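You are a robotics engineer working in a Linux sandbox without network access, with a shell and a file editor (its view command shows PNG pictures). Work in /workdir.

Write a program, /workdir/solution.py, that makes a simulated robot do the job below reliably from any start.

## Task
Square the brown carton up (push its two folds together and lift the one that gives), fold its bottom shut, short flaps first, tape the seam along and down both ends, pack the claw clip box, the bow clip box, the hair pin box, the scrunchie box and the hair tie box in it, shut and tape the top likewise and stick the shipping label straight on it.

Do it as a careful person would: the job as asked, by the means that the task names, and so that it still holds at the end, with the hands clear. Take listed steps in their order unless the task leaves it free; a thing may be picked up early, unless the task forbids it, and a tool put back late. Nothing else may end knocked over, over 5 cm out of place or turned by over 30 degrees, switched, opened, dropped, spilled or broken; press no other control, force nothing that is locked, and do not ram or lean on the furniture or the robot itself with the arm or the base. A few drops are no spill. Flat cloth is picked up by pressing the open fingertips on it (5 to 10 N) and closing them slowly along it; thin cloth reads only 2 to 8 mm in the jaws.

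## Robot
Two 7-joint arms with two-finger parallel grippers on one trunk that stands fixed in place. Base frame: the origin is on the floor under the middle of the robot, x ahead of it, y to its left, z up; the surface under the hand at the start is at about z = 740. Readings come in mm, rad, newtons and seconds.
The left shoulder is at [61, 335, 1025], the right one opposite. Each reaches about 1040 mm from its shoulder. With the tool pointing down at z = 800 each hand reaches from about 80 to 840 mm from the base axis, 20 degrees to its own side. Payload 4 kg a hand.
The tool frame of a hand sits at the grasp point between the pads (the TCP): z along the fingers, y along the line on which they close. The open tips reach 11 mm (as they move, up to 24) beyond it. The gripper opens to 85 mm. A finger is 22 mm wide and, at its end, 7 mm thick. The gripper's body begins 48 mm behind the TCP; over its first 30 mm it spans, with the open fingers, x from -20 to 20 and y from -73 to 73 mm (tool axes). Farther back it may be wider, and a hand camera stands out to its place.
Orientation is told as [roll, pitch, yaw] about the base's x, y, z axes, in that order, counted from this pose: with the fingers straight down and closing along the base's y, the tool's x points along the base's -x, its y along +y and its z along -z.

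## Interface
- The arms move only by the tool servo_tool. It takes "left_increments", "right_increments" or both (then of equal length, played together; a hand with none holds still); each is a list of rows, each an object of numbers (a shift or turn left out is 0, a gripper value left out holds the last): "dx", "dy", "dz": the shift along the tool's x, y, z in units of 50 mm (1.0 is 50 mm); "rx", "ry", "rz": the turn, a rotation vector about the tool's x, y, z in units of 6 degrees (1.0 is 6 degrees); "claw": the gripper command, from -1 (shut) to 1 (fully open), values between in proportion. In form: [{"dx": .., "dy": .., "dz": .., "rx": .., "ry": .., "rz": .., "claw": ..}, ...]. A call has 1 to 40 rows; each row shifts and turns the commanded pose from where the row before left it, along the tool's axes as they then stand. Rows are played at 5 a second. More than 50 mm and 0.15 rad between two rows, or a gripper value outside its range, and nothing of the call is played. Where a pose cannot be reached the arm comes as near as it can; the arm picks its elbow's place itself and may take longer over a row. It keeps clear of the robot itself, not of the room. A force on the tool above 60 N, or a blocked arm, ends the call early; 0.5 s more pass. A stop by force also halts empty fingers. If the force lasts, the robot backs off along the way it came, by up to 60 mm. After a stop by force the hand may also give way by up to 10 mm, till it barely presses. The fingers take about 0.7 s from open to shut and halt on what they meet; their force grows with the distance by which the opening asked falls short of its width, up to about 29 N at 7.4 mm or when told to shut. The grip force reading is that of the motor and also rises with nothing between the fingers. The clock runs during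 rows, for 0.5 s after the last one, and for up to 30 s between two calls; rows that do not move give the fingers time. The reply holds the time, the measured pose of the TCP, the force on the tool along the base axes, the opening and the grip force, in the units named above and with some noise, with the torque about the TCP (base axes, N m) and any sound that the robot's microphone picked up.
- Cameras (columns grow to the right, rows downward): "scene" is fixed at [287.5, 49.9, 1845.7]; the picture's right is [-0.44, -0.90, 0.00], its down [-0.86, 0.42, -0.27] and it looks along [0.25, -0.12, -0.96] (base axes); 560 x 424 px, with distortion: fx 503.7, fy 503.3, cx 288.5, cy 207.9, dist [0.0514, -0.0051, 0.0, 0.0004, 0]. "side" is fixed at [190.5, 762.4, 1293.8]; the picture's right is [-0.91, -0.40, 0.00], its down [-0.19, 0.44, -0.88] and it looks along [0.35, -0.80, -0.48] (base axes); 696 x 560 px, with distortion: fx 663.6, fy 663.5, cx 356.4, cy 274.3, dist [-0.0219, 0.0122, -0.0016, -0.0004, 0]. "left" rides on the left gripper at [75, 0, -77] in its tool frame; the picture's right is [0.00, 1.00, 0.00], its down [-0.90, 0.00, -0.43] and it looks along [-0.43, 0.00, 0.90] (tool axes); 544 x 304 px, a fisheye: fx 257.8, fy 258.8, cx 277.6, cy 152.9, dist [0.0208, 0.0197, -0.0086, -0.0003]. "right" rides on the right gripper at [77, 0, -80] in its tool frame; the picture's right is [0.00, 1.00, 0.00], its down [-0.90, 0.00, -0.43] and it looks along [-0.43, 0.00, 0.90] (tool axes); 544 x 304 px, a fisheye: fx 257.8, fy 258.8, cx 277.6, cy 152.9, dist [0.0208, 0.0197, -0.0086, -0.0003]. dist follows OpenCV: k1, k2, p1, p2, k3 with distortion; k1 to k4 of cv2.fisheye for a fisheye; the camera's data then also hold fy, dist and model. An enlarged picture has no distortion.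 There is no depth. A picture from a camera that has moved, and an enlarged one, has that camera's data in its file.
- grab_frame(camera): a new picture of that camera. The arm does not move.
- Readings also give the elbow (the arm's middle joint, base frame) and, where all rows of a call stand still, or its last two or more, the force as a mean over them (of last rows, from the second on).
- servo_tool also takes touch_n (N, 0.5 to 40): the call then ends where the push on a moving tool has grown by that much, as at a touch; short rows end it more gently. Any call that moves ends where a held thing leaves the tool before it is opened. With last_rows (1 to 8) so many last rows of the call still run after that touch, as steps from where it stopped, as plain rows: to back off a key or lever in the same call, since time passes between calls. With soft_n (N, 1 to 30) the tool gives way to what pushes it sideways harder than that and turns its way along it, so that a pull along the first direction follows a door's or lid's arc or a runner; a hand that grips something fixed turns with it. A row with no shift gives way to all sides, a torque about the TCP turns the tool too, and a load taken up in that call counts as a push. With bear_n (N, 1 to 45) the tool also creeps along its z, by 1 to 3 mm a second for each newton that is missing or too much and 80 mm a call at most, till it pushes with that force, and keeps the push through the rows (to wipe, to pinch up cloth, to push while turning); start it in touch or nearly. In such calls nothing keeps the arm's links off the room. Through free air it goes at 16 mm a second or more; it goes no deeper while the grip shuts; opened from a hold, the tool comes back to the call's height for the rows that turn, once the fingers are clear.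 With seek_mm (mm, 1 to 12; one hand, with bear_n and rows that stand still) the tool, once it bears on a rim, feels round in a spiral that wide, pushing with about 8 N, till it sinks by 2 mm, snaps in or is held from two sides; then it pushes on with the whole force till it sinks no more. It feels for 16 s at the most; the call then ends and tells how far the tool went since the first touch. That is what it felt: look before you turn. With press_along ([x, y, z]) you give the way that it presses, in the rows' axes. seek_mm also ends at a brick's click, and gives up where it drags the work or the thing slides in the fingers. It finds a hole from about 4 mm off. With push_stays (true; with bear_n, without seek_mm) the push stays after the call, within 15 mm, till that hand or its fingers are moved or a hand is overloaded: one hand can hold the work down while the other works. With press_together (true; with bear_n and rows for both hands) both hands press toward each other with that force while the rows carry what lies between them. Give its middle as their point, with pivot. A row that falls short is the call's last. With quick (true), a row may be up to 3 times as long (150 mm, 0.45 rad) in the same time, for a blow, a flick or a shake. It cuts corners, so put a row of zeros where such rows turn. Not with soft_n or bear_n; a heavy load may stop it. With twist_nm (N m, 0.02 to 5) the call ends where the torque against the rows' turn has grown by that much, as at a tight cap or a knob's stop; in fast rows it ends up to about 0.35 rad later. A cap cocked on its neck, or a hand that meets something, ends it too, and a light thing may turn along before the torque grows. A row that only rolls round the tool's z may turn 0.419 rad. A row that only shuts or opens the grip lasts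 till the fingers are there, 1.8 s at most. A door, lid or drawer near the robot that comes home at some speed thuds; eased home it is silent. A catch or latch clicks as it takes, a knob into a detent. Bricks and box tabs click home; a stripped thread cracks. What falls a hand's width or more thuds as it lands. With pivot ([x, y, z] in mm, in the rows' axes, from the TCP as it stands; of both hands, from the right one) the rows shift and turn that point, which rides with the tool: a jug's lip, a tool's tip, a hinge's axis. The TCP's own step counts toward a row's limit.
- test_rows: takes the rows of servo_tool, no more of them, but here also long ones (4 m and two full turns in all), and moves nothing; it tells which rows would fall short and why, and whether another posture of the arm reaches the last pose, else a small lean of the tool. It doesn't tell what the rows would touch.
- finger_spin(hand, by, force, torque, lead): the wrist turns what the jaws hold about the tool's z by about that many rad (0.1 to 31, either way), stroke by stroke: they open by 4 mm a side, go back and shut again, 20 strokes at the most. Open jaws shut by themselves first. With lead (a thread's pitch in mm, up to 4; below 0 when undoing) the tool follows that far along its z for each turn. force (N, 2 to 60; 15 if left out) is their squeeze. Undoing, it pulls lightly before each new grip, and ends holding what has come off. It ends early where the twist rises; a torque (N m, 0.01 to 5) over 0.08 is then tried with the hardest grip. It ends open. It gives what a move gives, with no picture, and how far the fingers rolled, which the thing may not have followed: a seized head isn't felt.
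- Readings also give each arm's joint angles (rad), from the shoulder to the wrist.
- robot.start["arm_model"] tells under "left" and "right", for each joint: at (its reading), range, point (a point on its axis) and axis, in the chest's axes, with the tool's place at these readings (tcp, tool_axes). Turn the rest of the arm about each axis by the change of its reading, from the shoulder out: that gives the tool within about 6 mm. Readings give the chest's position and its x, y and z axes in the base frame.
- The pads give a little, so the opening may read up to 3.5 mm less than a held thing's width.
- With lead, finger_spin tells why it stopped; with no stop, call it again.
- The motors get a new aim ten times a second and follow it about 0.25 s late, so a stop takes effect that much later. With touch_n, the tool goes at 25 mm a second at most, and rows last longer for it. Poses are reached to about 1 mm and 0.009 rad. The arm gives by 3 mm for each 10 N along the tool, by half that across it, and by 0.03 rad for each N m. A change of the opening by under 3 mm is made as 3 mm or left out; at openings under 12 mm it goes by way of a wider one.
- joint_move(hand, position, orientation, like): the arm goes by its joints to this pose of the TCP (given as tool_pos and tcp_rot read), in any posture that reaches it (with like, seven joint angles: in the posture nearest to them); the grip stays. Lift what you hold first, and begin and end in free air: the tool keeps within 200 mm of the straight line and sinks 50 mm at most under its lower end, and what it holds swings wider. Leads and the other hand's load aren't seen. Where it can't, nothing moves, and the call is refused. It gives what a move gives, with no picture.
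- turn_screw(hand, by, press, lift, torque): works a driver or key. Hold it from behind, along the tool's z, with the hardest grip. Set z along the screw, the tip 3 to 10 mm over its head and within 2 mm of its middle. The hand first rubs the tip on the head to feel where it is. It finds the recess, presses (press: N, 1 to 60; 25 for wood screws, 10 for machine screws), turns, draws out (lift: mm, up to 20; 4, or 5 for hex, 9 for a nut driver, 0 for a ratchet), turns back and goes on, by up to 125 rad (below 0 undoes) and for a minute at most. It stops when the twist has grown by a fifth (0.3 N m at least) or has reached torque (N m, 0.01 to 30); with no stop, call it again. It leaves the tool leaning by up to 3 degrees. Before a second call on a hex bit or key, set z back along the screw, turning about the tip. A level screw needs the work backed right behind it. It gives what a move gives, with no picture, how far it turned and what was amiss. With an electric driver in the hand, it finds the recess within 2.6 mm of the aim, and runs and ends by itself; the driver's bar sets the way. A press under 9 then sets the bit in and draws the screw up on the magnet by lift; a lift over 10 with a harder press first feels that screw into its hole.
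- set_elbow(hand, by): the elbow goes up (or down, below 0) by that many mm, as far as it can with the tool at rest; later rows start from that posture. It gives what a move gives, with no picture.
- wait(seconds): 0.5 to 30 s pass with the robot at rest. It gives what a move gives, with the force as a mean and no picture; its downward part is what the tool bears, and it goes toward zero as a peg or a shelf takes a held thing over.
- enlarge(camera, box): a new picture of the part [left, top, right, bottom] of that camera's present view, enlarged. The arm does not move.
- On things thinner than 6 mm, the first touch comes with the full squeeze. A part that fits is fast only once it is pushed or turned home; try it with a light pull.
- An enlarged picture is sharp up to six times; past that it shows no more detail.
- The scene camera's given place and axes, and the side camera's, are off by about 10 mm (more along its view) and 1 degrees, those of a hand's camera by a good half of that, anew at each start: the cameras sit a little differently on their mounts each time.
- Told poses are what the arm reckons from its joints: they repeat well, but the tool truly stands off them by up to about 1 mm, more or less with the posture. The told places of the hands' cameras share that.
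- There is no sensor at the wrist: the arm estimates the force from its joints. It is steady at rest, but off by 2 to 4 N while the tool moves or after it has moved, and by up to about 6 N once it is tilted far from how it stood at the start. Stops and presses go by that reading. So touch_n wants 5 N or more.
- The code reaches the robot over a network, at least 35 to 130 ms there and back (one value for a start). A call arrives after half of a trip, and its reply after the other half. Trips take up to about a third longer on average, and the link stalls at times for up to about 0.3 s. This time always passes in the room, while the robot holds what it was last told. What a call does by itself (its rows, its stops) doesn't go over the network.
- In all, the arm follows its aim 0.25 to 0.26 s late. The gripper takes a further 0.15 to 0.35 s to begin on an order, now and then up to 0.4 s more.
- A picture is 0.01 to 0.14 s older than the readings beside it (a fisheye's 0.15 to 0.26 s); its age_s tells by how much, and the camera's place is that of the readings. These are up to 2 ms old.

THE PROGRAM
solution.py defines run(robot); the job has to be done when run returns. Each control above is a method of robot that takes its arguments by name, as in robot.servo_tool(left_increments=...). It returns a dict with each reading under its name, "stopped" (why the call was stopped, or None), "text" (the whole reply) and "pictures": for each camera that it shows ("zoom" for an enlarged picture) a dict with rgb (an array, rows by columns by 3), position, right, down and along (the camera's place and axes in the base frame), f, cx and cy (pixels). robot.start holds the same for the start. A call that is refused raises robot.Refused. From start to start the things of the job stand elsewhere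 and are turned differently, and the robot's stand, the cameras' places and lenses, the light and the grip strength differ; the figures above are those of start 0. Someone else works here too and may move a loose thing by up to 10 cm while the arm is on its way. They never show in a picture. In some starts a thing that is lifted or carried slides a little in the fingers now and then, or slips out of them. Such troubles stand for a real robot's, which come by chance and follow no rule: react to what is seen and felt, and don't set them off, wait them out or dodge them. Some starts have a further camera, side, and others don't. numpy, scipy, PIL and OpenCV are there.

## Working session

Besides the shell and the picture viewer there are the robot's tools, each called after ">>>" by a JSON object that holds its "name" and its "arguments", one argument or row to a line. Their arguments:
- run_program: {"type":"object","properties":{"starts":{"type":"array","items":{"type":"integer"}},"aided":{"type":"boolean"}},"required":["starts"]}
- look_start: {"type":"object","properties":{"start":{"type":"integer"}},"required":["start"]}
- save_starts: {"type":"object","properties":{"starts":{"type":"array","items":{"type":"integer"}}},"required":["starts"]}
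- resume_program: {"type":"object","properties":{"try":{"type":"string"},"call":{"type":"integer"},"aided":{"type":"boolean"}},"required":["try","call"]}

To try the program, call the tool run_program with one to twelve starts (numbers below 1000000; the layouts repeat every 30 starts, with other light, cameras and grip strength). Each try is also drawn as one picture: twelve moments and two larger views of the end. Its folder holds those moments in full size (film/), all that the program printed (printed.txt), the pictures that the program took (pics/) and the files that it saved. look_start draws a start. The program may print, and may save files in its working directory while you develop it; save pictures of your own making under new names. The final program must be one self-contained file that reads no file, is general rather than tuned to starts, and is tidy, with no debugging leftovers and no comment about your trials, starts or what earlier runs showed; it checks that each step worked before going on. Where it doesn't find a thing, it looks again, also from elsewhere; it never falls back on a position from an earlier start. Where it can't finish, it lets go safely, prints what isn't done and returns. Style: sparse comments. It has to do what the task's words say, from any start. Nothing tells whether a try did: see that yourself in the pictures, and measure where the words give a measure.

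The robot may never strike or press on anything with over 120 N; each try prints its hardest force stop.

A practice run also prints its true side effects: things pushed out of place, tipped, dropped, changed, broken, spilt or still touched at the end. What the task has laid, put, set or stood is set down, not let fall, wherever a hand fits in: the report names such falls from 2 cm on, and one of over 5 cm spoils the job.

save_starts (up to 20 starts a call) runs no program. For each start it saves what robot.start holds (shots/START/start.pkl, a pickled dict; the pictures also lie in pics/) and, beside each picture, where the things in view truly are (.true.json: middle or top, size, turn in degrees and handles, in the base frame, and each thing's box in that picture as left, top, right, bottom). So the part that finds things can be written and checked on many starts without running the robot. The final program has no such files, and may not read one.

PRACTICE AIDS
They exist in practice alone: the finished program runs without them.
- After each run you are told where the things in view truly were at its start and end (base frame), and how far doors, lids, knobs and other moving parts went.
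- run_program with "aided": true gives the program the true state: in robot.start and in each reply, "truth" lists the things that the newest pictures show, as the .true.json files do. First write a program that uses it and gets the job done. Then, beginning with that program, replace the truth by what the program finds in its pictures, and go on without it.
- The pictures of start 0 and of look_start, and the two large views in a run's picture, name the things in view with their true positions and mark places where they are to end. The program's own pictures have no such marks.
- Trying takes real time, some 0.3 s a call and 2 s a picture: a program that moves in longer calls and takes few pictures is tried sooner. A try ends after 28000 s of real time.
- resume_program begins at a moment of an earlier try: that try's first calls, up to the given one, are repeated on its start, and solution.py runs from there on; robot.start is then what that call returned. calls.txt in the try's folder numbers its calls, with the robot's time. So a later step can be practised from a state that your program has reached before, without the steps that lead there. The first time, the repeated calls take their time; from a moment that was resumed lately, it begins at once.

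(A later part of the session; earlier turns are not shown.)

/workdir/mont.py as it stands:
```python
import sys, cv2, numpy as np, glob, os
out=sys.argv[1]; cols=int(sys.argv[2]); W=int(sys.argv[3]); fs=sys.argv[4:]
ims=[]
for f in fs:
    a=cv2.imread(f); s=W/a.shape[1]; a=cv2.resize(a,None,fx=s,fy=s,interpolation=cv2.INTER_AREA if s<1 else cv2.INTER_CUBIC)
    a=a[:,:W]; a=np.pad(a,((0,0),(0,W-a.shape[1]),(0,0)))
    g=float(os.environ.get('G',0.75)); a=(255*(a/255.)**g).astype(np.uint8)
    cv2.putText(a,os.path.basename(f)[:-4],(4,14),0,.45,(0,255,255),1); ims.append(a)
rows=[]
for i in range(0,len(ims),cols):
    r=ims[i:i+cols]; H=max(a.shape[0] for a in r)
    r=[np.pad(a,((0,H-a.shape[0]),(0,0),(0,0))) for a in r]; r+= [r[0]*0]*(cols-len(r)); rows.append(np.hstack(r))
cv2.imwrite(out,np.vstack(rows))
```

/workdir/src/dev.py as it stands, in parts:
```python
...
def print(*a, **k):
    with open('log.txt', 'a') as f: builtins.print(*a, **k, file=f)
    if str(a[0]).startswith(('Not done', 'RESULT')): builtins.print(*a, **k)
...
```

>>> {"name": "run_program", "arguments": {
  "starts": [31,32,33,38,41,45,51,58],
  "aided": true
}}

```text
start 31: the program ran to its end; ended at 435 s after 212 calls; force stops 1, the hardest at 60 N; side effects: none; picture: runs/059_start31/film.png
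truly, at the start (base frame, mm): brown carton middle [383.0, -13.0, 742.0], turned -76.0 degrees; claw clip box middle [394.0, -438.0, 761.0], turned 43.0 degrees; brown carton inside top [345.0, -23.0, 818.0], turned -76.0 degrees; bow clip box middle [470.0, -375.0, 757.0], turned 38.0 degrees; hair pin box middle [436.0, -492.0, 754.0], turned 39.0 degrees; scrunchie box middle [542.0, -450.0, 761.0], turned 45.0 degrees; hair tie box middle [479.0, -539.0, 758.0], turned 42.0 degrees; shipping label middle [467.0, 376.0, 815.0], turned -100.0 degrees; brown carton left wall middle [376.0, 16.0, 748.0], turned to 2.0 degrees (shut 90.0, open 0.0); white order tray middle [474.0, -456.0, 747.0], turned 41.0 degrees; brown carton left top flap middle [454.0, 35.0, 748.0], turned to 0.0 degrees (shut 90.0, open 0.0); brown carton left bottom flap middle [298.0, -3.0, 748.0], turned to 0.0 degrees (shut 90.0, open 0.0); brown carton front top flap middle [464.0, 7.0, 742.0], turned to 0.0 degrees (shut 90.0, open 0.0); brown carton front bottom flap middle [302.0, -33.0, 742.0], turned to 0.0 degrees (shut 90.0, open 0.0); blue tape gun middle [414.0, 195.0, 769.0], turned -6.0 degrees; brown carton back wall middle [419.0, -159.0, 751.0], turned to 178.0 degrees (shut 90.0, open 0.0)
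truly, at the end (base frame, mm): brown carton middle [446.0, -158.0, 861.0], turned -105.0 degrees; claw clip box middle [394.0, -438.0, 761.0], turned 43.0 degrees; brown carton inside top [520.0, -179.0, 901.0], turned -105.0 degrees; bow clip box middle [470.0, -375.0, 757.0], turned 38.0 degrees; hair pin box middle [436.0, -492.0, 754.0], turned 39.0 degrees; scrunchie box middle [542.0, -450.0, 761.0], turned 45.0 degrees; hair tie box middle [479.0, -539.0, 758.0], turned 42.0 degrees; shipping label middle [467.0, 376.0, 815.0], turned -100.0 degrees; brown carton right bottom flap middle [497.0, -265.0, 938.0], turned to 25.9 degrees (shut 90.0, open 0.0); brown carton right wall middle [492.0, -281.0, 861.0], turned to 90.6 degrees (shut 90.0, open 0.0); brown carton front bottom flap middle [446.0, -158.0, 945.0], turned to 0.0 degrees (shut 90.0, open 0.0); brown carton back bottom flap middle [596.0, -198.0, 945.0], turned to -1.2 degrees (shut 90.0, open 0.0); label feeder middle [501.0, 371.0, 793.0], turned -100.0 degrees; brown carton right top flap middle [492.0, -281.0, 782.0], turned to -0.0 degrees (shut 90.0, open 0.0); brown carton back wall middle [595.0, -197.0, 861.0], turned to 89.4 degrees (shut 90.0, open 0.0); blue tape gun middle [414.0, 196.0, 769.0], turned -6.0 degrees
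truly, parts that move: brown carton left wall turns from 90 (shut) to 0 (open) degrees: 2 at the start, 2 to 91 on the way, 90.6 at the end; brown carton left top flap turns from 90 (shut) to 0 (open) degrees: 0 at the start, 0 to 1.3 on the way, 1.2 at the end; brown carton left bottom flap turns from 90 (shut) to 0 (open) degrees: 0 at the start, -0.4 to 3.2 on the way, 3.2 at the end; brown carton front top flap turns from 90 (shut) to 0 (open) degrees: 0 at the start, -0.8 to 1.3 on the way, 1.3 at the end; brown carton front bottom flap turns from 90 (shut) to 0 (open) degrees: 0 at the start, 0 to 0.5 on the way, 0 at the end; brown carton back wall turns from 90 (shut) to 0 (open) degrees: 178 at the start, 47.5 to 178 on the way, 89.4 at the end; brown carton back top flap turns from 90 (shut) to 0 (open) degrees: 0 at the start, -0.7 to 0.3 on the way, 0.3 at the end; brown carton right bottom flap turns from 90 (shut) to 0 (open) degrees: -0 at the start, -0.1 to 56.2 on the way, 25.9 at the end
Not done: fold the long bottom flaps, tape the bottom, stand it upright, spread the top flaps, pack the claw clip box, pack the bow clip box, pack the hair pin box, pack the scrunchie box, pack the hair tie box, fold the short top flaps, fold the long top flaps, tape the top, stick the label on, clear the hands
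RESULT 454 s real

start 32: the program ran to its end; ended at 382 s after 183 calls; force stops 0; side effects: ct carton is still touched; ct carton front bottom is still touched; ct carton front top is still touched; picture: runs/059_start32/film.png
truly, at the start (base frame, mm): claw clip box middle [390.0, -412.0, 761.0], turned 58.0 degrees; brown carton inside top [411.0, -30.0, 818.0], turned -131.0 degrees; bow clip box middle [447.0, -331.0, 757.0], turned 53.0 degrees; hair pin box middle [445.0, -453.0, 754.0], turned 54.0 degrees; scrunchie box middle [536.0, -384.0, 761.0], turned 60.0 degrees; hair tie box middle [499.0, -487.0, 758.0], turned 57.0 degrees; shipping label middle [471.0, 407.0, 815.0], turned -112.0 degrees; brown carton left bottom flap middle [400.0, 19.0, 748.0], turned to 0.0 degrees (shut 90.0, open 0.0); brown carton front bottom flap middle [378.0, -1.0, 742.0], turned to 0.0 degrees (shut 90.0, open 0.0); brown carton left wall middle [461.0, -33.0, 748.0], turned to 2.0 degrees (shut 90.0, open 0.0); white order tray middle [472.0, -408.0, 747.0], turned 56.0 degrees; brown carton back bottom flap middle [280.0, -115.0, 751.0], turned to 0.0 degrees (shut 90.0, open 0.0); brown carton left top flap middle [522.0, -85.0, 748.0], turned to 0.0 degrees (shut 90.0, open 0.0); brown carton back wall middle [344.0, -170.0, 751.0], turned to 178.0 degrees (shut 90.0, open 0.0); brown carton front top flap middle [505.0, -110.0, 742.0], turned to 0.0 degrees (shut 90.0, open 0.0); brown carton back top flap middle [408.0, -224.0, 751.0], turned to 0.0 degrees (shut 90.0, open 0.0)
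truly, at the end (base frame, mm): claw clip box middle [390.0, -412.0, 761.0], turned 58.0 degrees; brown carton inside top [57.0, 52.0, 818.0], turned -35.0 degrees; bow clip box middle [447.0, -331.0, 757.0], turned 53.0 degrees; hair pin box middle [445.0, -453.0, 754.0], turned 54.0 degrees; scrunchie box middle [536.0, -384.0, 761.0], turned 60.0 degrees; hair tie box middle [499.0, -487.0, 758.0], turned 57.0 degrees; shipping label middle [471.0, 407.0, 815.0], turned -112.0 degrees; label feeder middle [503.0, 394.0, 793.0], turned -112.0 degrees; blue tape gun middle [416.0, 260.0, 769.0], turned -14.0 degrees; white order tray middle [472.0, -408.0, 747.0], turned 56.0 degrees
truly, parts that move: brown carton left bottom flap turns from 90 (shut) to 0 (open) degrees: 0 at the start, 0 to 0 on the way, 0 at the end; brown carton front bottom flap turns from 90 (shut) to 0 (open) degrees: 0 at the start, 0 to 0 on the way, -0 at the end; brown carton left wall turns from 90 (shut) to 0 (open) degrees: 2 at the start, 2 to 2 on the way, 2 at the end; brown carton back bottom flap turns from 90 (shut) to 0 (open) degrees: 0 at the start, 0 to 0 on the way, 0 at the end; brown carton left top flap turns from 90 (shut) to 0 (open) degrees: 0 at the start, -0.1 to 0 on the way, -0.1 at the end; brown carton back wall turns from 90 (shut) to 0 (open) degrees: 178 at the start, 178 to 178 on the way, 178 at the end; brown carton front top flap turns from 90 (shut) to 0 (open) degrees: 0 at the start, 0 to 0.3 on the way, 0.3 at the end; brown carton back top flap turns from 90 (shut) to 0 (open) degrees: 0 at the start, 0 to 0.4 on the way, 0.4 at the end
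Not done: square the carton up, turn it bottom up, fold the short bottom flaps, fold the long bottom flaps, tape the bottom, stand it upright, spread the top flaps, pack the claw clip box, pack the bow clip box, pack the hair pin box, pack the scrunchie box, pack the hair tie box, fold the short top flaps, fold the long top flaps, tape the top, stick the label on, clear the hands
RESULT 451 s real

start 33: the program ran to its end; ended at 1086 s after 572 calls; force stops 0; side effects: ct carton back top is still touched; ct carton front top is still touched; ct gun is still touched; picture: runs/059_start33/film.png
truly, at the start (base frame, mm): brown carton middle [474.0, -54.0, 742.0], turned -96.0 degrees; claw clip box middle [339.0, -457.0, 761.0], turned 77.0 degrees; brown carton inside top [435.0, -50.0, 818.0], turned -96.0 degrees; bow clip box middle [367.0, -363.0, 757.0], turned 72.0 degrees; hair pin box middle [404.0, -479.0, 754.0], turned 73.0 degrees; scrunchie box middle [469.0, -385.0, 761.0], turned 79.0 degrees; hair tie box middle [466.0, -494.0, 758.0], turned 76.0 degrees; shipping label middle [509.0, 333.0, 815.0], turned -81.0 degrees; white order tray middle [416.0, -428.0, 747.0], turned 75.0 degrees; brown carton left top flap middle [557.0, -32.0, 748.0], turned to 0.0 degrees (shut 90.0, open 0.0); brown carton left wall middle [477.0, -24.0, 748.0], turned to 2.0 degrees (shut 90.0, open 0.0); brown carton front top flap middle [558.0, -62.0, 742.0], turned to 0.0 degrees (shut 90.0, open 0.0); carton leaflet middle [757.0, -124.0, 873.0], turned -87.0 degrees; brown carton left bottom flap middle [398.0, -16.0, 748.0], turned to 0.0 degrees (shut 90.0, open 0.0); brown carton back top flap middle [543.0, -211.0, 751.0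], turned to 0.0 degrees (shut 90.0, open 0.0); brown carton front bottom flap middle [391.0, -46.0, 742.0], turned to 0.0 degrees (shut 90.0, open 0.0)
truly, at the end (base frame, mm): brown carton middle [550.0, -160.0, 787.0], turned -129.0 degrees; hair tie box middle [495.0, -116.0, 817.0], turned 141.0 degrees; shipping label middle [509.0, 333.0, 815.0], turned -81.0 degrees; brown carton left top flap middle [533.0, -61.0, 827.0], turned to 92.9 degrees (shut 90.0, open 0.0); brown carton back top flap middle [457.0, -92.0, 833.0], turned to 90.0 degrees (shut 90.0, open 0.0); brown carton front top flap middle [520.0, -136.0, 833.0], turned to 90.0 degrees (shut 90.0, open 0.0); blue tape gun middle [366.0, -255.0, 980.0], turned -94.0 degrees; brown carton left wall middle [555.0, -31.0, 787.0], turned to 87.8 degrees (shut 90.0, open 0.0); brown carton right top flap middle [444.0, -167.0, 829.0], turned to 89.7 degrees (shut 90.0, open 0.0); brown carton back wall middle [427.0, -68.0, 787.0], turned to 92.2 degrees (shut 90.0, open 0.0); brown carton back bottom flap middle [457.0, -92.0, 742.0], turned to 90.0 degrees (shut 90.0, open 0.0); brown carton right wall middle [421.0, -197.0, 787.0], turned to 87.8 degrees (shut 90.0, open 0.0); carton leaflet middle [757.0, -124.0, 873.0], turned -87.0 degrees; white order tray middle [416.0, -428.0, 747.0], turned 75.0 degrees; label feeder middle [543.0, 339.0, 793.0], turned -81.0 degrees
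truly, parts that move: brown carton left top flap turns from 90 (shut) to 0 (open) degrees: 0 at the start, 0 to 153.2 on the way, 92.9 at the end; brown carton left wall turns from 90 (shut) to 0 (open) degrees: 2 at the start, 2 to 90.8 on the way, 87.8 at the end; brown carton front top flap turns from 90 (shut) to 0 (open) degrees: 0 at the start, -56.2 to 90 on the way, 90 at the end; brown carton left bottom flap turns from 90 (shut) to 0 (open) degrees: 0 at the start, 0 to 147.4 on the way, 89.8 at the end; brown carton back top flap turns from 90 (shut) to 0 (open) degrees: 0 at the start, -58.9 to 90 on the way, 90 at the end; brown carton front bottom flap turns from 90 (shut) to 0 (open) degrees: 0 at the start, 0 to 90.3 on the way, 90.1 at the end; brown carton back wall turns from 90 (shut) to 0 (open) degrees: 178 at the start, 47.5 to 178 on the way, 92.2 at the end; brown carton back bottom flap turns from 90 (shut) to 0 (open) degrees: 0 at the start, 0 to 90.3 on the way, 90 at the end
Not done: tape the top, stick the label on, clear the hands
RESULT 1464 s real

start 38: the program ran to its end; ended at 198 s after 107 calls; force stops 0; side effects: none; picture: runs/059_start38/film.png
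truly, at the start (base frame, mm): brown carton middle [546.0, 103.0, 742.0], turned -104.0 degrees; claw clip box middle [478.0, -246.0, 761.0], turned -33.0 degrees; brown carton inside top [508.0, 113.0, 818.0], turned -104.0 degrees; bow clip box middle [557.0, -304.0, 757.0], turned -38.0 degrees; hair pin box middle [436.0, -300.0, 754.0], turned -37.0 degrees; scrunchie box middle [503.0, -392.0, 761.0], turned -31.0 degrees; hair tie box middle [401.0, -353.0, 758.0], turned -34.0 degrees; shipping label middle [541.0, 439.0, 815.0], turned -91.0 degrees; blue tape gun middle [474.0, 300.0, 769.0], turned -1.0 degrees; brown carton left bottom flap middle [476.0, 152.0, 748.0], turned to 0.0 degrees (shut 90.0, open 0.0); brown carton left wall middle [554.0, 132.0, 748.0], turned to 2.0 degrees (shut 90.0, open 0.0); brown carton front bottom flap middle [465.0, 123.0, 742.0], turned to 0.0 degrees (shut 90.0, open 0.0); brown carton left top flap middle [631.0, 113.0, 748.0], turned to 0.0 degrees (shut 90.0, open 0.0); brown carton back bottom flap middle [428.0, -22.0, 751.0], turned to 0.0 degrees (shut 90.0, open 0.0); brown carton back wall middle [510.0, -42.0, 751.0], turned to 178.0 degrees (shut 90.0, open 0.0); brown carton front top flap middle [628.0, 82.0, 742.0], turned to 0.0 degrees (shut 90.0, open 0.0)
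truly, at the end (base frame, mm): brown carton middle [546.0, 103.0, 742.0], turned -104.0 degrees; claw clip box middle [478.0, -246.0, 761.0], turned -33.0 degrees; brown carton inside top [508.0, 113.0, 818.0], turned -104.0 degrees; bow clip box middle [557.0, -304.0, 757.0], turned -38.0 degrees; hair pin box middle [436.0, -300.0, 754.0], turned -37.0 degrees; scrunchie box middle [503.0, -392.0, 761.0], turned -31.0 degrees; hair tie box middle [401.0, -353.0, 758.0], turned -34.0 degrees; shipping label middle [541.0, 439.0, 815.0], turned -91.0 degrees; blue tape gun middle [475.0, 299.0, 769.0], turned -1.0 degrees; white order tray middle [479.0, -328.0, 747.0], turned -35.0 degrees; label feeder middle [575.0, 438.0, 793.0], turned -91.0 degrees; brown carton left bottom flap middle [476.0, 152.0, 748.0], turned to 0.0 degrees (shut 90.0, open 0.0); brown carton front bottom flap middle [465.0, 123.0, 742.0], turned to 0.0 degrees (shut 90.0, open 0.0); brown carton left wall middle [554.0, 132.0, 748.0], turned to 2.0 degrees (shut 90.0, open 0.0)
truly, parts that move: brown carton left bottom flap turns from 90 (shut) to 0 (open) degrees: 0 at the start, 0 to 0 on the way, 0 at the end; brown carton left wall turns from 90 (shut) to 0 (open) degrees: 2 at the start, 2 to 2 on the way, 2 at the end; brown carton front bottom flap turns from 90 (shut) to 0 (open) degrees: 0 at the start, 0 to 0 on the way, 0 at the end; brown carton left top flap turns from 90 (shut) to 0 (open) degrees: 0 at the start, 0 to 0 on the way, 0 at the end; brown carton back bottom flap turns from 90 (shut) to 0 (open) degrees: 0 at the start, 0 to 0 on the way, 0 at the end; brown carton back wall turns from 90 (shut) to 0 (open) degrees: 178 at the start, 178 to 178 on the way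, 178 at the end; brown carton front top flap turns from 90 (shut) to 0 (open) degrees: 0 at the start, 0 to 0 on the way, 0 at the end; brown carton back top flap turns from 90 (shut) to 0 (open) degrees: 0 at the start, 0 to 0 on the way, 0 at the end
Not done: square the carton up, turn it bottom up, fold the short bottom flaps, fold the long bottom flaps, tape the bottom, stand it upright, spread the top flaps, pack the claw clip box, pack the bow clip box, pack the hair pin box, pack the scrunchie box, pack the hair tie box, fold the short top flaps, fold the long top flaps, tape the top, stick the label on, clear the hands
RESULT 211 s real

start 41: the program ran to its end; ended at 1286 s after 680 calls; force stops 0; side effects: none; picture: runs/059_start41/film.png
truly, at the start (base frame, mm): brown carton middle [595.0, 142.0, 742.0], turned -88.0 degrees; claw clip box middle [673.0, -412.0, 761.0], turned 175.0 degrees; brown carton inside top [555.0, 141.0, 818.0], turned -88.0 degrees; bow clip box middle [576.0, -398.0, 757.0], turned 170.0 degrees; hair pin box middle [685.0, -345.0, 754.0], turned 171.0 degrees; scrunchie box middle [583.0, -294.0, 761.0], turned 177.0 degrees; hair tie box middle [691.0, -281.0, 758.0], turned 174.0 degrees; shipping label middle [651.0, 509.0, 815.0], turned -104.0 degrees; brown carton left bottom flap middle [514.0, 170.0, 748.0], turned to 0.0 degrees (shut 90.0, open 0.0); brown carton front bottom flap middle [511.0, 140.0, 742.0], turned to 0.0 degrees (shut 90.0, open 0.0); brown carton left wall middle [594.0, 172.0, 748.0], turned to 2.0 degrees (shut 90.0, open 0.0); brown carton left top flap middle [674.0, 175.0, 748.0], turned to 0.0 degrees (shut 90.0, open 0.0); brown carton back bottom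 flap middle [515.0, -10.0, 751.0], turned to 0.0 degrees (shut 90.0, open 0.0); brown carton front top flap middle [679.0, 145.0, 742.0], turned to 0.0 degrees (shut 90.0, open 0.0); brown carton back wall middle [599.0, -8.0, 751.0], turned to 178.0 degrees (shut 90.0, open 0.0); blue tape gun middle [616.0, 333.0, 769.0], turned -1.0 degrees
truly, at the end (base frame, mm): brown carton middle [576.0, -50.0, 788.0], turned -136.0 degrees; shipping label middle [493.0, 26.0, 835.0], turned -46.0 degrees; blue tape gun middle [609.0, 332.0, 769.0], turned -2.0 degrees; brown carton back top flap middle [492.0, 31.0, 833.0], turned to 90.1 degrees (shut 90.0, open 0.0); brown carton right top flap middle [471.0, -43.0, 827.0], turned to 93.2 degrees (shut 90.0, open 0.0); brown carton left top flap middle [570.0, 52.0, 828.0], turned to 92.1 degrees (shut 90.0, open 0.0); white order tray middle [635.0, -339.0, 747.0], turned 173.0 degrees; brown carton right wall middle [444.0, -71.0, 788.0], turned to 88.7 degrees (shut 90.0, open 0.0); brown carton back wall middle [466.0, 58.0, 787.0], turned to 91.3 degrees (shut 90.0, open 0.0); brown carton front top flap middle [549.0, -22.0, 833.0], turned to 90.1 degrees (shut 90.0, open 0.0); brown carton left wall middle [597.0, 79.0, 788.0], turned to 88.7 degrees (shut 90.0, open 0.0)
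truly, parts that move: brown carton left bottom flap turns from 90 (shut) to 0 (open) degrees: 0 at the start, 0 to 144 on the way, 89.8 at the end; brown carton front bottom flap turns from 90 (shut) to 0 (open) degrees: 0 at the start, 0 to 90.3 on the way, 90.1 at the end; brown carton left wall turns from 90 (shut) to 0 (open) degrees: 2 at the start, 2 to 90.6 on the way, 88.7 at the end; brown carton left top flap turns from 90 (shut) to 0 (open) degrees: 0 at the start, 0 to 151.9 on the way, 92.1 at the end; brown carton back bottom flap turns from 90 (shut) to 0 (open) degrees: 0 at the start, 0 to 90.3 on the way, 89.9 at the end; brown carton front top flap turns from 90 (shut) to 0 (open) degrees: 0 at the start, -59.6 to 90.3 on the way, 90.1 at the end; brown carton back wall turns from 90 (shut) to 0 (open) degrees: 178 at the start, 47.6 to 178 on the way, 91.3 at the end; brown carton right bottom flap turns from 90 (shut) to 0 (open) degrees: -0 at the start, -0 to 159.4 on the way, 89.7 at the end
RESULT 1753 s real

start 45: the program ran to its end; ended at 580 s after 368 calls; force stops 0; side effects: none; picture: runs/059_start45/film.png
truly, at the start (base frame, mm): brown carton middle [444.0, -99.0, 742.0], turned -100.0 degrees; claw clip box middle [323.0, -484.0, 761.0], turned 43.0 degrees; brown carton inside top [405.0, -92.0, 818.0], turned -100.0 degrees; bow clip box middle [399.0, -421.0, 757.0], turned 38.0 degrees; hair pin box middle [364.0, -538.0, 754.0], turned 39.0 degrees; scrunchie box middle [471.0, -497.0, 761.0], turned 45.0 degrees; hair tie box middle [407.0, -585.0, 758.0], turned 42.0 degrees; shipping label middle [437.0, 361.0, 815.0], turned -93.0 degrees; white order tray middle [402.0, -503.0,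 747.0], turned 41.0 degrees; brown carton left wall middle [449.0, -69.0, 748.0], turned to 2.0 degrees (shut 90.0, open 0.0); brown carton left top flap middle [528.0, -82.0, 748.0], turned to 0.0 degrees (shut 90.0, open 0.0); brown carton left bottom flap middle [371.0, -56.0, 748.0], turned to 0.0 degrees (shut 90.0, open 0.0); brown carton right top flap middle [493.0, -290.0, 744.0], turned to -0.0 degrees (shut 90.0, open 0.0); brown carton front top flap middle [527.0, -113.0, 742.0], turned to 0.0 degrees (shut 90.0, open 0.0); brown carton front bottom flap middle [362.0, -85.0, 742.0], turned to 0.0 degrees (shut 90.0, open 0.0); brown carton back top flap middle [502.0, -261.0, 751.0], turned to 0.0 degrees (shut 90.0, open 0.0)
truly, at the end (base frame, mm): brown carton middle [333.0, -33.0, 861.0], turned -125.0 degrees; claw clip box middle [323.0, -484.0, 761.0], turned 43.0 degrees; brown carton inside top [396.0, -77.0, 901.0], turned -125.0 degrees; bow clip box middle [399.0, -421.0, 757.0], turned 38.0 degrees; hair pin box middle [364.0, -538.0, 754.0], turned 39.0 degrees; scrunchie box middle [471.0, -497.0, 761.0], turned 45.0 degrees; hair tie box middle [407.0, -585.0, 758.0], turned 42.0 degrees; shipping label middle [437.0, 361.0, 815.0], turned -93.0 degrees; label feeder middle [471.0, 360.0, 793.0], turned -93.0 degrees; brown carton back bottom flap middle [430.0, -108.0, 930.0], turned to 53.2 degrees (shut 90.0, open 0.0); brown carton right bottom flap middle [356.0, -137.0, 899.0], turned to 96.4 degrees (shut 90.0, open 0.0); brown carton right wall middle [333.0, -167.0, 861.0], turned to 87.4 degrees (shut 90.0, open 0.0); blue tape gun middle [403.0, 197.0, 769.0], turned 7.0 degrees; brown carton back wall middle [455.0,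 -126.0, 861.0], turned to 92.6 degrees (shut 90.0, open 0.0); white order tray middle [402.0, -503.0, 747.0], turned 41.0 degrees; brown carton front bottom flap middle [358.0, -50.0, 930.0], turned to 53.2 degrees (shut 90.0, open 0.0)
truly, parts that move: brown carton left wall turns from 90 (shut) to 0 (open) degrees: 2 at the start, 2 to 100.3 on the way, 87.4 at the end; brown carton left top flap turns from 90 (shut) to 0 (open) degrees: 0 at the start, 0 to 0 on the way, 0 at the end; brown carton left bottom flap turns from 90 (shut) to 0 (open) degrees: 0 at the start, 0 to 144.8 on the way, 89.1 at the end; brown carton right top flap turns from 90 (shut) to 0 (open) degrees: -0 at the start, -0 to -0 on the way, -0 at the end; brown carton front top flap turns from 90 (shut) to 0 (open) degrees: 0 at the start, 0 to 1.1 on the way, 1.1 at the end; brown carton front bottom flap turns from 90 (shut) to 0 (open) degrees: 0 at the start, 0 to 90.3 on the way, 53.2 at the end; brown carton back top flap turns from 90 (shut) to 0 (open) degrees: 0 at the start, 0 to 0.4 on the way, 0.3 at the end; brown carton back wall turns from 90 (shut) to 0 (open) degrees: 178 at the start, 48 to 178 on the way, 92.6 at the end
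Not done: tape the bottom, stand it upright, spread the top flaps, pack the claw clip box, pack the bow clip box, pack the hair pin box, pack the scrunchie box, pack the hair tie box, fold the short top flaps, fold the long top flaps, tape the top, stick the label on, clear the hands
RESULT 771 s real

start 51: the program ran to its end; ended at 1110 s after 573 calls; force stops 0; side effects: none; picture: runs/059_start51/film.png
truly, at the start (base frame, mm): brown carton middle [444.0, -20.0, 742.0], turned -58.0 degrees; claw clip box middle [395.0, -479.0, 761.0], turned 140.0 degrees; brown carton inside top [411.0, -42.0, 818.0], turned -58.0 degrees; bow clip box middle [324.0, -412.0, 757.0], turned 135.0 degrees; hair pin box middle [444.0, -432.0, 754.0], turned 136.0 degrees; scrunchie box middle [389.0, -331.0, 761.0], turned 142.0 degrees; hair tie box middle [485.0, -383.0, 758.0], turned 139.0 degrees; shipping label middle [451.0, 472.0, 815.0], turned -84.0 degrees; white order tray middle [404.0, -398.0, 747.0], turned 138.0 degrees; brown carton left top flap middle [496.0, 48.0, 748.0], turned to 0.0 degrees (shut 90.0, open 0.0); brown carton left wall middle [428.0, 5.0, 748.0], turned to 2.0 degrees (shut 90.0, open 0.0); brown carton front top flap middle [515.0, 25.0, 742.0], turned to 0.0 degrees (shut 90.0, open 0.0); brown carton left bottom flap middle [361.0, -38.0, 748.0], turned to 0.0 degrees (shut 90.0, open 0.0); brown carton front bottom flap middle [373.0, -65.0, 742.0], turned to 0.0 degrees (shut 90.0, open 0.0); carton leaflet middle [742.0, 70.0, 873.0], turned -82.0 degrees; brown carton back top flap middle [595.0, -102.0, 751.0], turned to 0.0 degrees (shut 90.0, open 0.0)
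truly, at the end (base frame, mm): brown carton middle [667.0, -145.0, 787.0], turned -117.0 degrees; bow clip box middle [624.0, -122.0, 791.0], turned 152.0 degrees; hair pin box middle [566.0, -92.0, 757.0], turned -118.0 degrees; scrunchie box middle [563.0, -89.0, 784.0], turned -28.0 degrees; hair tie box middle [606.0, -112.0, 818.0], turned 153.0 degrees; shipping label middle [451.0, 472.0, 815.0], turned -84.0 degrees; blue tape gun middle [388.0, 310.0, 769.0], turned -11.0 degrees; label feeder middle [484.0, 475.0, 793.0], turned -84.0 degrees; white order tray middle [404.0, -398.0, 747.0], turned 138.0 degrees; brown carton right top flap middle [565.0, -172.0, 830.0], turned to 89.1 degrees (shut 90.0, open 0.0); brown carton right wall middle [548.0, -206.0, 787.0], turned to 88.7 degrees (shut 90.0, open 0.0); brown carton front top flap middle [660.0, -142.0, 871.0], turned to 11.0 degrees (shut 90.0, open 0.0); brown carton back top flap middle [503.0, -63.0, 857.0], turned to -50.5 degrees (shut 90.0, open 0.0); brown carton right bottom flap middle [565.0, -172.0, 746.0], turned to 89.8 degrees (shut 90.0, open 0.0)
truly, parts that move: brown carton left top flap turns from 90 (shut) to 0 (open) degrees: 0 at the start, 0 to 155.2 on the way, 93.9 at the end; brown carton left wall turns from 90 (shut) to 0 (open) degrees: 2 at the start, 2 to 90.9 on the way, 88.7 at the end; brown carton front top flap turns from 90 (shut) to 0 (open) degrees: 0 at the start, -55.5 to 16.1 on the way, 11 at the end; brown carton left bottom flap turns from 90 (shut) to 0 (open) degrees: 0 at the start, 0 to 149.3 on the way, 89.8 at the end; brown carton front bottom flap turns from 90 (shut) to 0 (open) degrees: 0 at the start, 0 to 90.4 on the way, 90.1 at the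 end; brown carton back top flap turns from 90 (shut) to 0 (open) degrees: 0 at the start, -87.3 to 1.2 on the way, -50.5 at the end; brown carton back bottom flap turns from 90 (shut) to 0 (open) degrees: 0 at the start, 0 to 90.4 on the way, 90.1 at the end; brown carton right top flap turns from 90 (shut) to 0 (open) degrees: -0 at the start, -0 to 147.6 on the way, 89.1 at the end
Not done: tape the top, stick the label on, clear the hands
RESULT 1460 s real

start 58: the program ran to its end; ended at 1038 s after 543 calls; force stops 0; side effects: none; picture: runs/059_start58/film.png
truly, at the start (base frame, mm): brown carton middle [463.0, 78.0, 742.0], turned -111.0 degrees; claw clip box middle [361.0, -255.0, 761.0], turned 10.0 degrees; brown carton inside top [426.0, 92.0, 818.0], turned -111.0 degrees; bow clip box middle [458.0, -243.0, 757.0], turned 5.0 degrees; hair pin box middle [366.0, -323.0, 754.0], turned 6.0 degrees; scrunchie box middle [479.0, -345.0, 761.0], turned 12.0 degrees; hair tie box middle [377.0, -386.0, 758.0], turned 9.0 degrees; shipping label middle [486.0, 503.0, 815.0], turned -102.0 degrees; blue tape gun middle [458.0, 333.0, 769.0], turned 1.0 degrees; brown carton left wall middle [473.0, 106.0, 748.0], turned to 2.0 degrees (shut 90.0, open 0.0); white order tray middle [418.0, -314.0, 747.0], turned 8.0 degrees; brown carton left bottom flap middle [399.0, 134.0, 748.0], turned to 0.0 degrees (shut 90.0, open 0.0); brown carton left top flap middle [548.0, 78.0, 748.0], turned to 0.0 degrees (shut 90.0, open 0.0); brown carton back top flap middle [488.0, -92.0, 751.0], turned to 0.0 degrees (shut 90.0, open 0.0); brown carton front bottom flap middle [384.0, 108.0, 742.0], turned to 0.0 degrees (shut 90.0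, open 0.0); brown carton front top flap middle [541.0, 48.0, 742.0], turned to 0.0 degrees (shut 90.0, open 0.0)
truly, at the end (base frame, mm): brown carton middle [529.0, -32.0, 787.0], turned -133.0 degrees; claw clip box middle [361.0, -255.0, 761.0], turned 10.0 degrees; brown carton inside top [473.0, 20.0, 748.0], turned -133.0 degrees; bow clip box middle [458.0, -243.0, 757.0], turned 5.0 degrees; hair pin box middle [366.0, -323.0, 754.0], turned 6.0 degrees; scrunchie box middle [479.0, -345.0, 761.0], turned 12.0 degrees; hair tie box middle [377.0, -386.0, 758.0], turned 9.0 degrees; shipping label middle [486.0, 503.0, 815.0], turned -102.0 degrees; blue tape gun middle [448.0, 329.0, 769.0], turned 1.0 degrees; brown carton back top flap middle [403.0, 82.0, 867.0], turned to -25.7 degrees (shut 90.0, open 0.0); brown carton left top flap middle [544.0, 97.0, 867.0], turned to 1.5 degrees (shut 90.0, open 0.0); white order tray middle [418.0, -314.0, 747.0], turned 8.0 degrees; label feeder middle [520.0, 496.0, 793.0], turned -102.0 degrees; brown carton right top flap middle [400.0, -59.0, 867.0], turned to 1.4 degrees (shut 90.0, open 0.0); brown carton front top flap middle [544.0, -46.0, 866.0], turned to -31.6 degrees (shut 90.0, open 0.0); brown carton left wall middle [545.0, 98.0, 787.0], turned to 88.8 degrees (shut 90.0, open 0.0)
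truly, parts that move: brown carton left wall turns from 90 (shut) to 0 (open) degrees: 2 at the start, 2 to 90.9 on the way, 88.8 at the end; brown carton left bottom flap turns from 90 (shut) to 0 (open) degrees: 0 at the start, 0 to 159.1 on the way, 93.5 at the end; brown carton left top flap turns from 90 (shut) to 0 (open) degrees: 0 at the start, 0 to 2.1 on the way, 1.5 at the end; brown carton back top flap turns from 90 (shut) to 0 (open) degrees: 0 at the start, -50.4 to 1.1 on the way, -25.7 at the end; brown carton front bottom flap turns from 90 (shut) to 0 (open) degrees: 0 at the start, 0 to 90.4 on the way, 90.2 at the end; brown carton front top flap turns from 90 (shut) to 0 (open) degrees: 0 at the start, -60.1 to 1.8 on the way, -31.6 at the end; brown carton back wall turns from 90 (shut) to 0 (open) degrees: 178 at the start, 47.3 to 178 on the way, 91.2 at the end; brown carton back bottom flap turns from 90 (shut) to 0 (open) degrees: 0 at the start, 0 to 90.3 on the way, 90.2 at the end
Not done: pack the claw clip box, pack the bow clip box, pack the hair pin box, pack the scrunchie box, pack the hair tie box, fold the short top flaps, fold the long top flaps, tape the top, stick the label on, clear the hands
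RESULT 1307 s real
```

```bash
cd /workdir
cat > tmp/logs.py <<'E'
import sys, glob, re
for d in sorted(glob.glob('/workdir/runs/%s*' % sys.argv[1])):
    print('==', d[-11:]); out = []; step = ''
    for l in open(d+'/log.txt'):
        l = l.rstrip()
        if l.startswith('#'): step = l.split()[0]+'@'+l.split('t=')[1]+' '; continue
        if re.match(r'\w+ t=\d+ l\[', l) or l.startswith(('RESULT', '  carton ', 'Not done')) or 'set_elbow' in l: continue
        m = re.match(r'\s+carton off \[(.*)\] (.*)', l)
        if m and max(abs(float(x)) for x in m[1].split()) < 7 and abs(float(m[2])) < 3: continue
        l = re.sub(r'\s+', ' ', l.replace('stopped in ', '').replace('; the commanded pose is now the measured one', '')).strip()[:150]
        out.append(step+l); step = ''
    print(' | '.join(out[:int(sys.argv[2]) if len(sys.argv) > 2 else 16]))
E
python3 tmp/logs.py 059
```

```text
== 059_start31
#1@58 flat [400.8 -84.3 740. ] -76.0 | STOP row 24 (right hand): the force on the tool passed its limit at 60 N ( t=92 [-0.1, 2.2, -1.3] [-0.3, -3.3, 5.4] | square_up: row 24 (right hand): the force on the tool passed its limit at 60 N (the readings are from after the stop) | #2@180 carton off [44. 8. 0.] 30.0 | #4@352 carton off [ 6. -77. 0.] -15.0 | fold_long_flaps: the right arm has no clear way | fold_long_flaps: the right arm has no clear way | fold_long_flaps: the right arm has no clear way
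== 059_start32
#1@55 flat [ 392.8 -111.5 740. ] -131.0 | flat [ 392.8 -111.5 740. ] -131.0 | flat [ 392.8 -111.5 740. ] -131.0 | flat [ 392.8 -111.5 740. ] -131.0 | square_up: no room beside the folds | flat [ 392.8 -111.5 740. ] -131.0 | flat [ 392.8 -111.5 740. ] -131.0 | flat [ 392.8 -111.5 740. ] -131.0 | flat [ 392.8 -111.5 740. ] -131.0 | square_up: no room beside the folds | flat [ 392.8 -111.5 740. ] -131.0 | flat [ 392.8 -111.5 740. ] -131.0 | flat [ 392.8 -111.5 740. ] -131.0 | flat [ 392.8 -111.5 740. ] -131.0 | square_up: no room beside the folds
== 059_start33
#1@54 flat [ 466.3 -127.1 740. ] -96.0 | flat [ 467.7 -102.5 740. ] -91.0 | stage left margin 4 | #5@357 light grip 22.0 6.5 | grip slant 38 -> 41.8 [-189.3 30. 1. ] 22.0 32.9 | #15@1011 light grip 22.0 4.6 | grip slant 38 -> 40.8 [-191.2 30. 3.9] 22.0 32.4 | tape_seam: left hand out of reach, approached as far as the arm can: row 20 (row 20: the arm would meet the other arm; short by 3.0 mm and 0.0 rad)
== 059_start38
#0@0 stage right margin 7 | #1@67 flat [528.2 31.7 740. ] -104.0 | stage left margin 4 | STOP row 4 (left hand): the force on the tool changed by as much as was as t=98 [0.8, 2.3, 0.6] [-0.1, -2.3, -0.7] | square_up: a finger met something beside the fold | flat [528.2 31.7 740. ] -104.0 | stage left margin 4 | STOP row 5 (left hand): the force on the tool changed by as much as was as t=137 [1.3, 2.3, 2.5] [0.3, -0.2, 0.0] | square_up: a finger met something beside the fold | flat [528.2 31.7 740. ] -104.0 | stage left margin 4 | STOP row 4 (left hand): the force on the tool changed by as much as was as t=178 [2.6, 2.0, 1.6] [0.7, -1.8, -2.0] | square_up: a finger met something beside the fold
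== 059_start41
#1@59 flat [597.6 68.5 740. ] -88.0 | stage left margin 7 | #4@325 carton off [5. 7. 0.] 0.0 | #5@373 light grip 22.0 5.4 | grip slant 38 -> 38.0 [-189.9 30. 6.5] 22.0 28.9 | #15@1027 light grip 22.0 5.8 | grip slant 38 -> 38.7 [-189.8 30. 1.9] 22.0 29.4 | #16@1188 light label 35 43.99999999999999 17 56
== 059_start45
#1@57 flat [ 431.2 -171.4 740. ] -100.0 | flat [ 454.7 -144.5 740. ] -91.0 | #2@188 carton off [-91. 38. 0.] -6.0 | #4@322 carton off [5. 7. 0.] 1.0 | #5@358 light grip 22.1 6.8 | tape_seam: the left arm has no clear way | light grip 22.1 6.6 | tape_seam: the left arm has no clear way | light grip 22.1 6.7 | tape_seam: the left arm has no clear way
== 059_start51
#1@55 flat [482.9 -82.3 740. ] -58.0 | flat [498.7 -41.1 740. ] -84.0 | stage left margin 10 | #5@361 light grip 21.8 6.3 | grip slant 38 -> 42.4 [-196.2 30. -0.4] 21.8 35.3 | #8@720 carton off [ 7. -3. 0.] 0.0 | #15@1053 carton off [101. -58. 0.] 8.0 | tape_seam: the right arm has no clear way | tape_seam: the right arm has no clear way | tape_seam: the right arm has no clear way
== 059_start58
#1@60 flat [436.7 9.4 740. ] -111.0 | flat [435.7 26.5 740. ] -91.0 | stage left margin 6 | #2@201 STOP stopped (right hand): the arm was blocked (upper arm on something outside); the t=302 [0.4, -1.6, 0.9] [0.4, -1.8, -2.1] | turn_to: stopped (right hand): the arm was blocked (upper arm on something outside) | #4@394 carton off [-4. -7. 0.] 1.0 | #5@438 light grip 22.0 5.0 | tape_seam: left hand out of reach, approached as far as the arm can: row 1 (row 1: the arm would meet the other arm; short by 10.0 mm and 0.035 rad) | light grip 22.0 4.7 | tape_seam: the left arm has no clear way | light grip 22.0 4.4 | grip slant 38 -> 37.8 [-191.9 30. 4.8] 22.0 28.3 | #8@974 carton off [-19. 18. 0.] 0.0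 | STOP row 17 (right hand): the arm was blocked (upper arm on something outs t=988 [0.1, -3.2, -1.0] [0.2, 1.2, 0.6] | pack: row 17 (right hand): the arm was blocked (upper arm on something outside) | STOP row 17 (right hand): the arm was blocked (upper arm on something outs t=1010 [-1.2, -2.0, 1.3] [0.6, 0.1, 0.2]
```

```bash
cd /workdir; grep -E "^(push|set_cre|turn_c|fold_)" runs/059_start31/log.txt | head -7 | cut -c1-150; grep -E "^(push|set_cre|turn_c)" runs/059_start45/log.txt | cut -c1-150;  grep -E "^(fold_|spread)" runs/059_start51/log.txt | tail -3 | cut -c1-170; python3 mont.py tmp/m.png 4 420 runs/059_start31/z0[1-6]*.png runs/059_start45/z0[2-4]*.png runs/059_start38/z01*.png $(ls runs/059_start51/z*fold_*.png | tail -2)
```

```text
push_folds t=92 l[0,2,-1] r[0,-3,5] bw=98 lw=82 rw=82 | c[395,-58,742] y-76 t0
set_creases t=174 l[-2,2,-4] r[0,-2,0] bw=92 rw=88 | c[390,-20,742] y-78 t0
turn_carton t=222 l[0,2,-3] r[0,0,1] bw=92 ltf=1 lw=88 rw=88 | c[470,-107,742] y-90 t0
turn_carton t=265 l[0,0,-2] r[-1,0,0] bw=90 ltf=1 lw=90 rw=90 | c[395,-110,861] y-90 t90
turn_carton t=314 l[-1,1,-3] r[-2,0,1] bw=112 lbf=2 lw=68 rw=68 | c[437,-103,861] y-90 t90
fold_short_flaps t=352 l[-1,1,-4] r[0,1,0] bbf=-1 bw=89 lbf=3 ltf=1 lw=91 rbf=26 rw=91 | c[446,-158,861] y-105 t90
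fold_long_flaps t=375 l[-1,2,-1] r[0,-1,1] bbf=-1 bw=89 lbf=3 lw=91 rbf=26 rw=91 | c[446,-158,861] y-105 t90
push_folds t=117 l[-1,-1,-2] r[0,-1,1] bw=146 lw=34 rw=34 | c[455,-75,742] y-91 t0
set_creases t=183 l[0,0,-3] r[0,0,-1] bw=92 lw=88 rw=88 | c[457,-74,742] y-92 t0
turn_carton t=233 l[0,1,0] r[0,1,0] bw=89 lw=91 rw=91 | c[401,-120,861] y-91 t90
turn_carton t=280 l[0,0,-2] r[0,3,0] bw=84 lbf=1 lw=96 rw=96 | c[327,-37,861] y-126 t90
spread_long_flaps t=720 l[0,-1,0] r[-1,0,-2] btf=-32 bw=91 fbf=90 ftf=-29 lw=89 rtf=1 rw=89 | c[559,-96,787] y-125 t90
fold_short_flaps t=1005 l[0,-2,1] r[1,1,-2] bbf=90 btf=-32 bw=91 fbf=90 ftf=-29 lbf=90 ltf=94 lw=89 rbf=90 rtf=89 rw=89 | c[560,-96,787] y-125 t90
fold_long_flaps t=1053 l[0,-2,-1] r[1,2,-1] bbf=90 btf=-50 bw=91 fbf=90 ftf=11 lbf=90 ltf=94 lw=89 rtf=89 rw=89 | c[667,-145,787] y-117 t90
```

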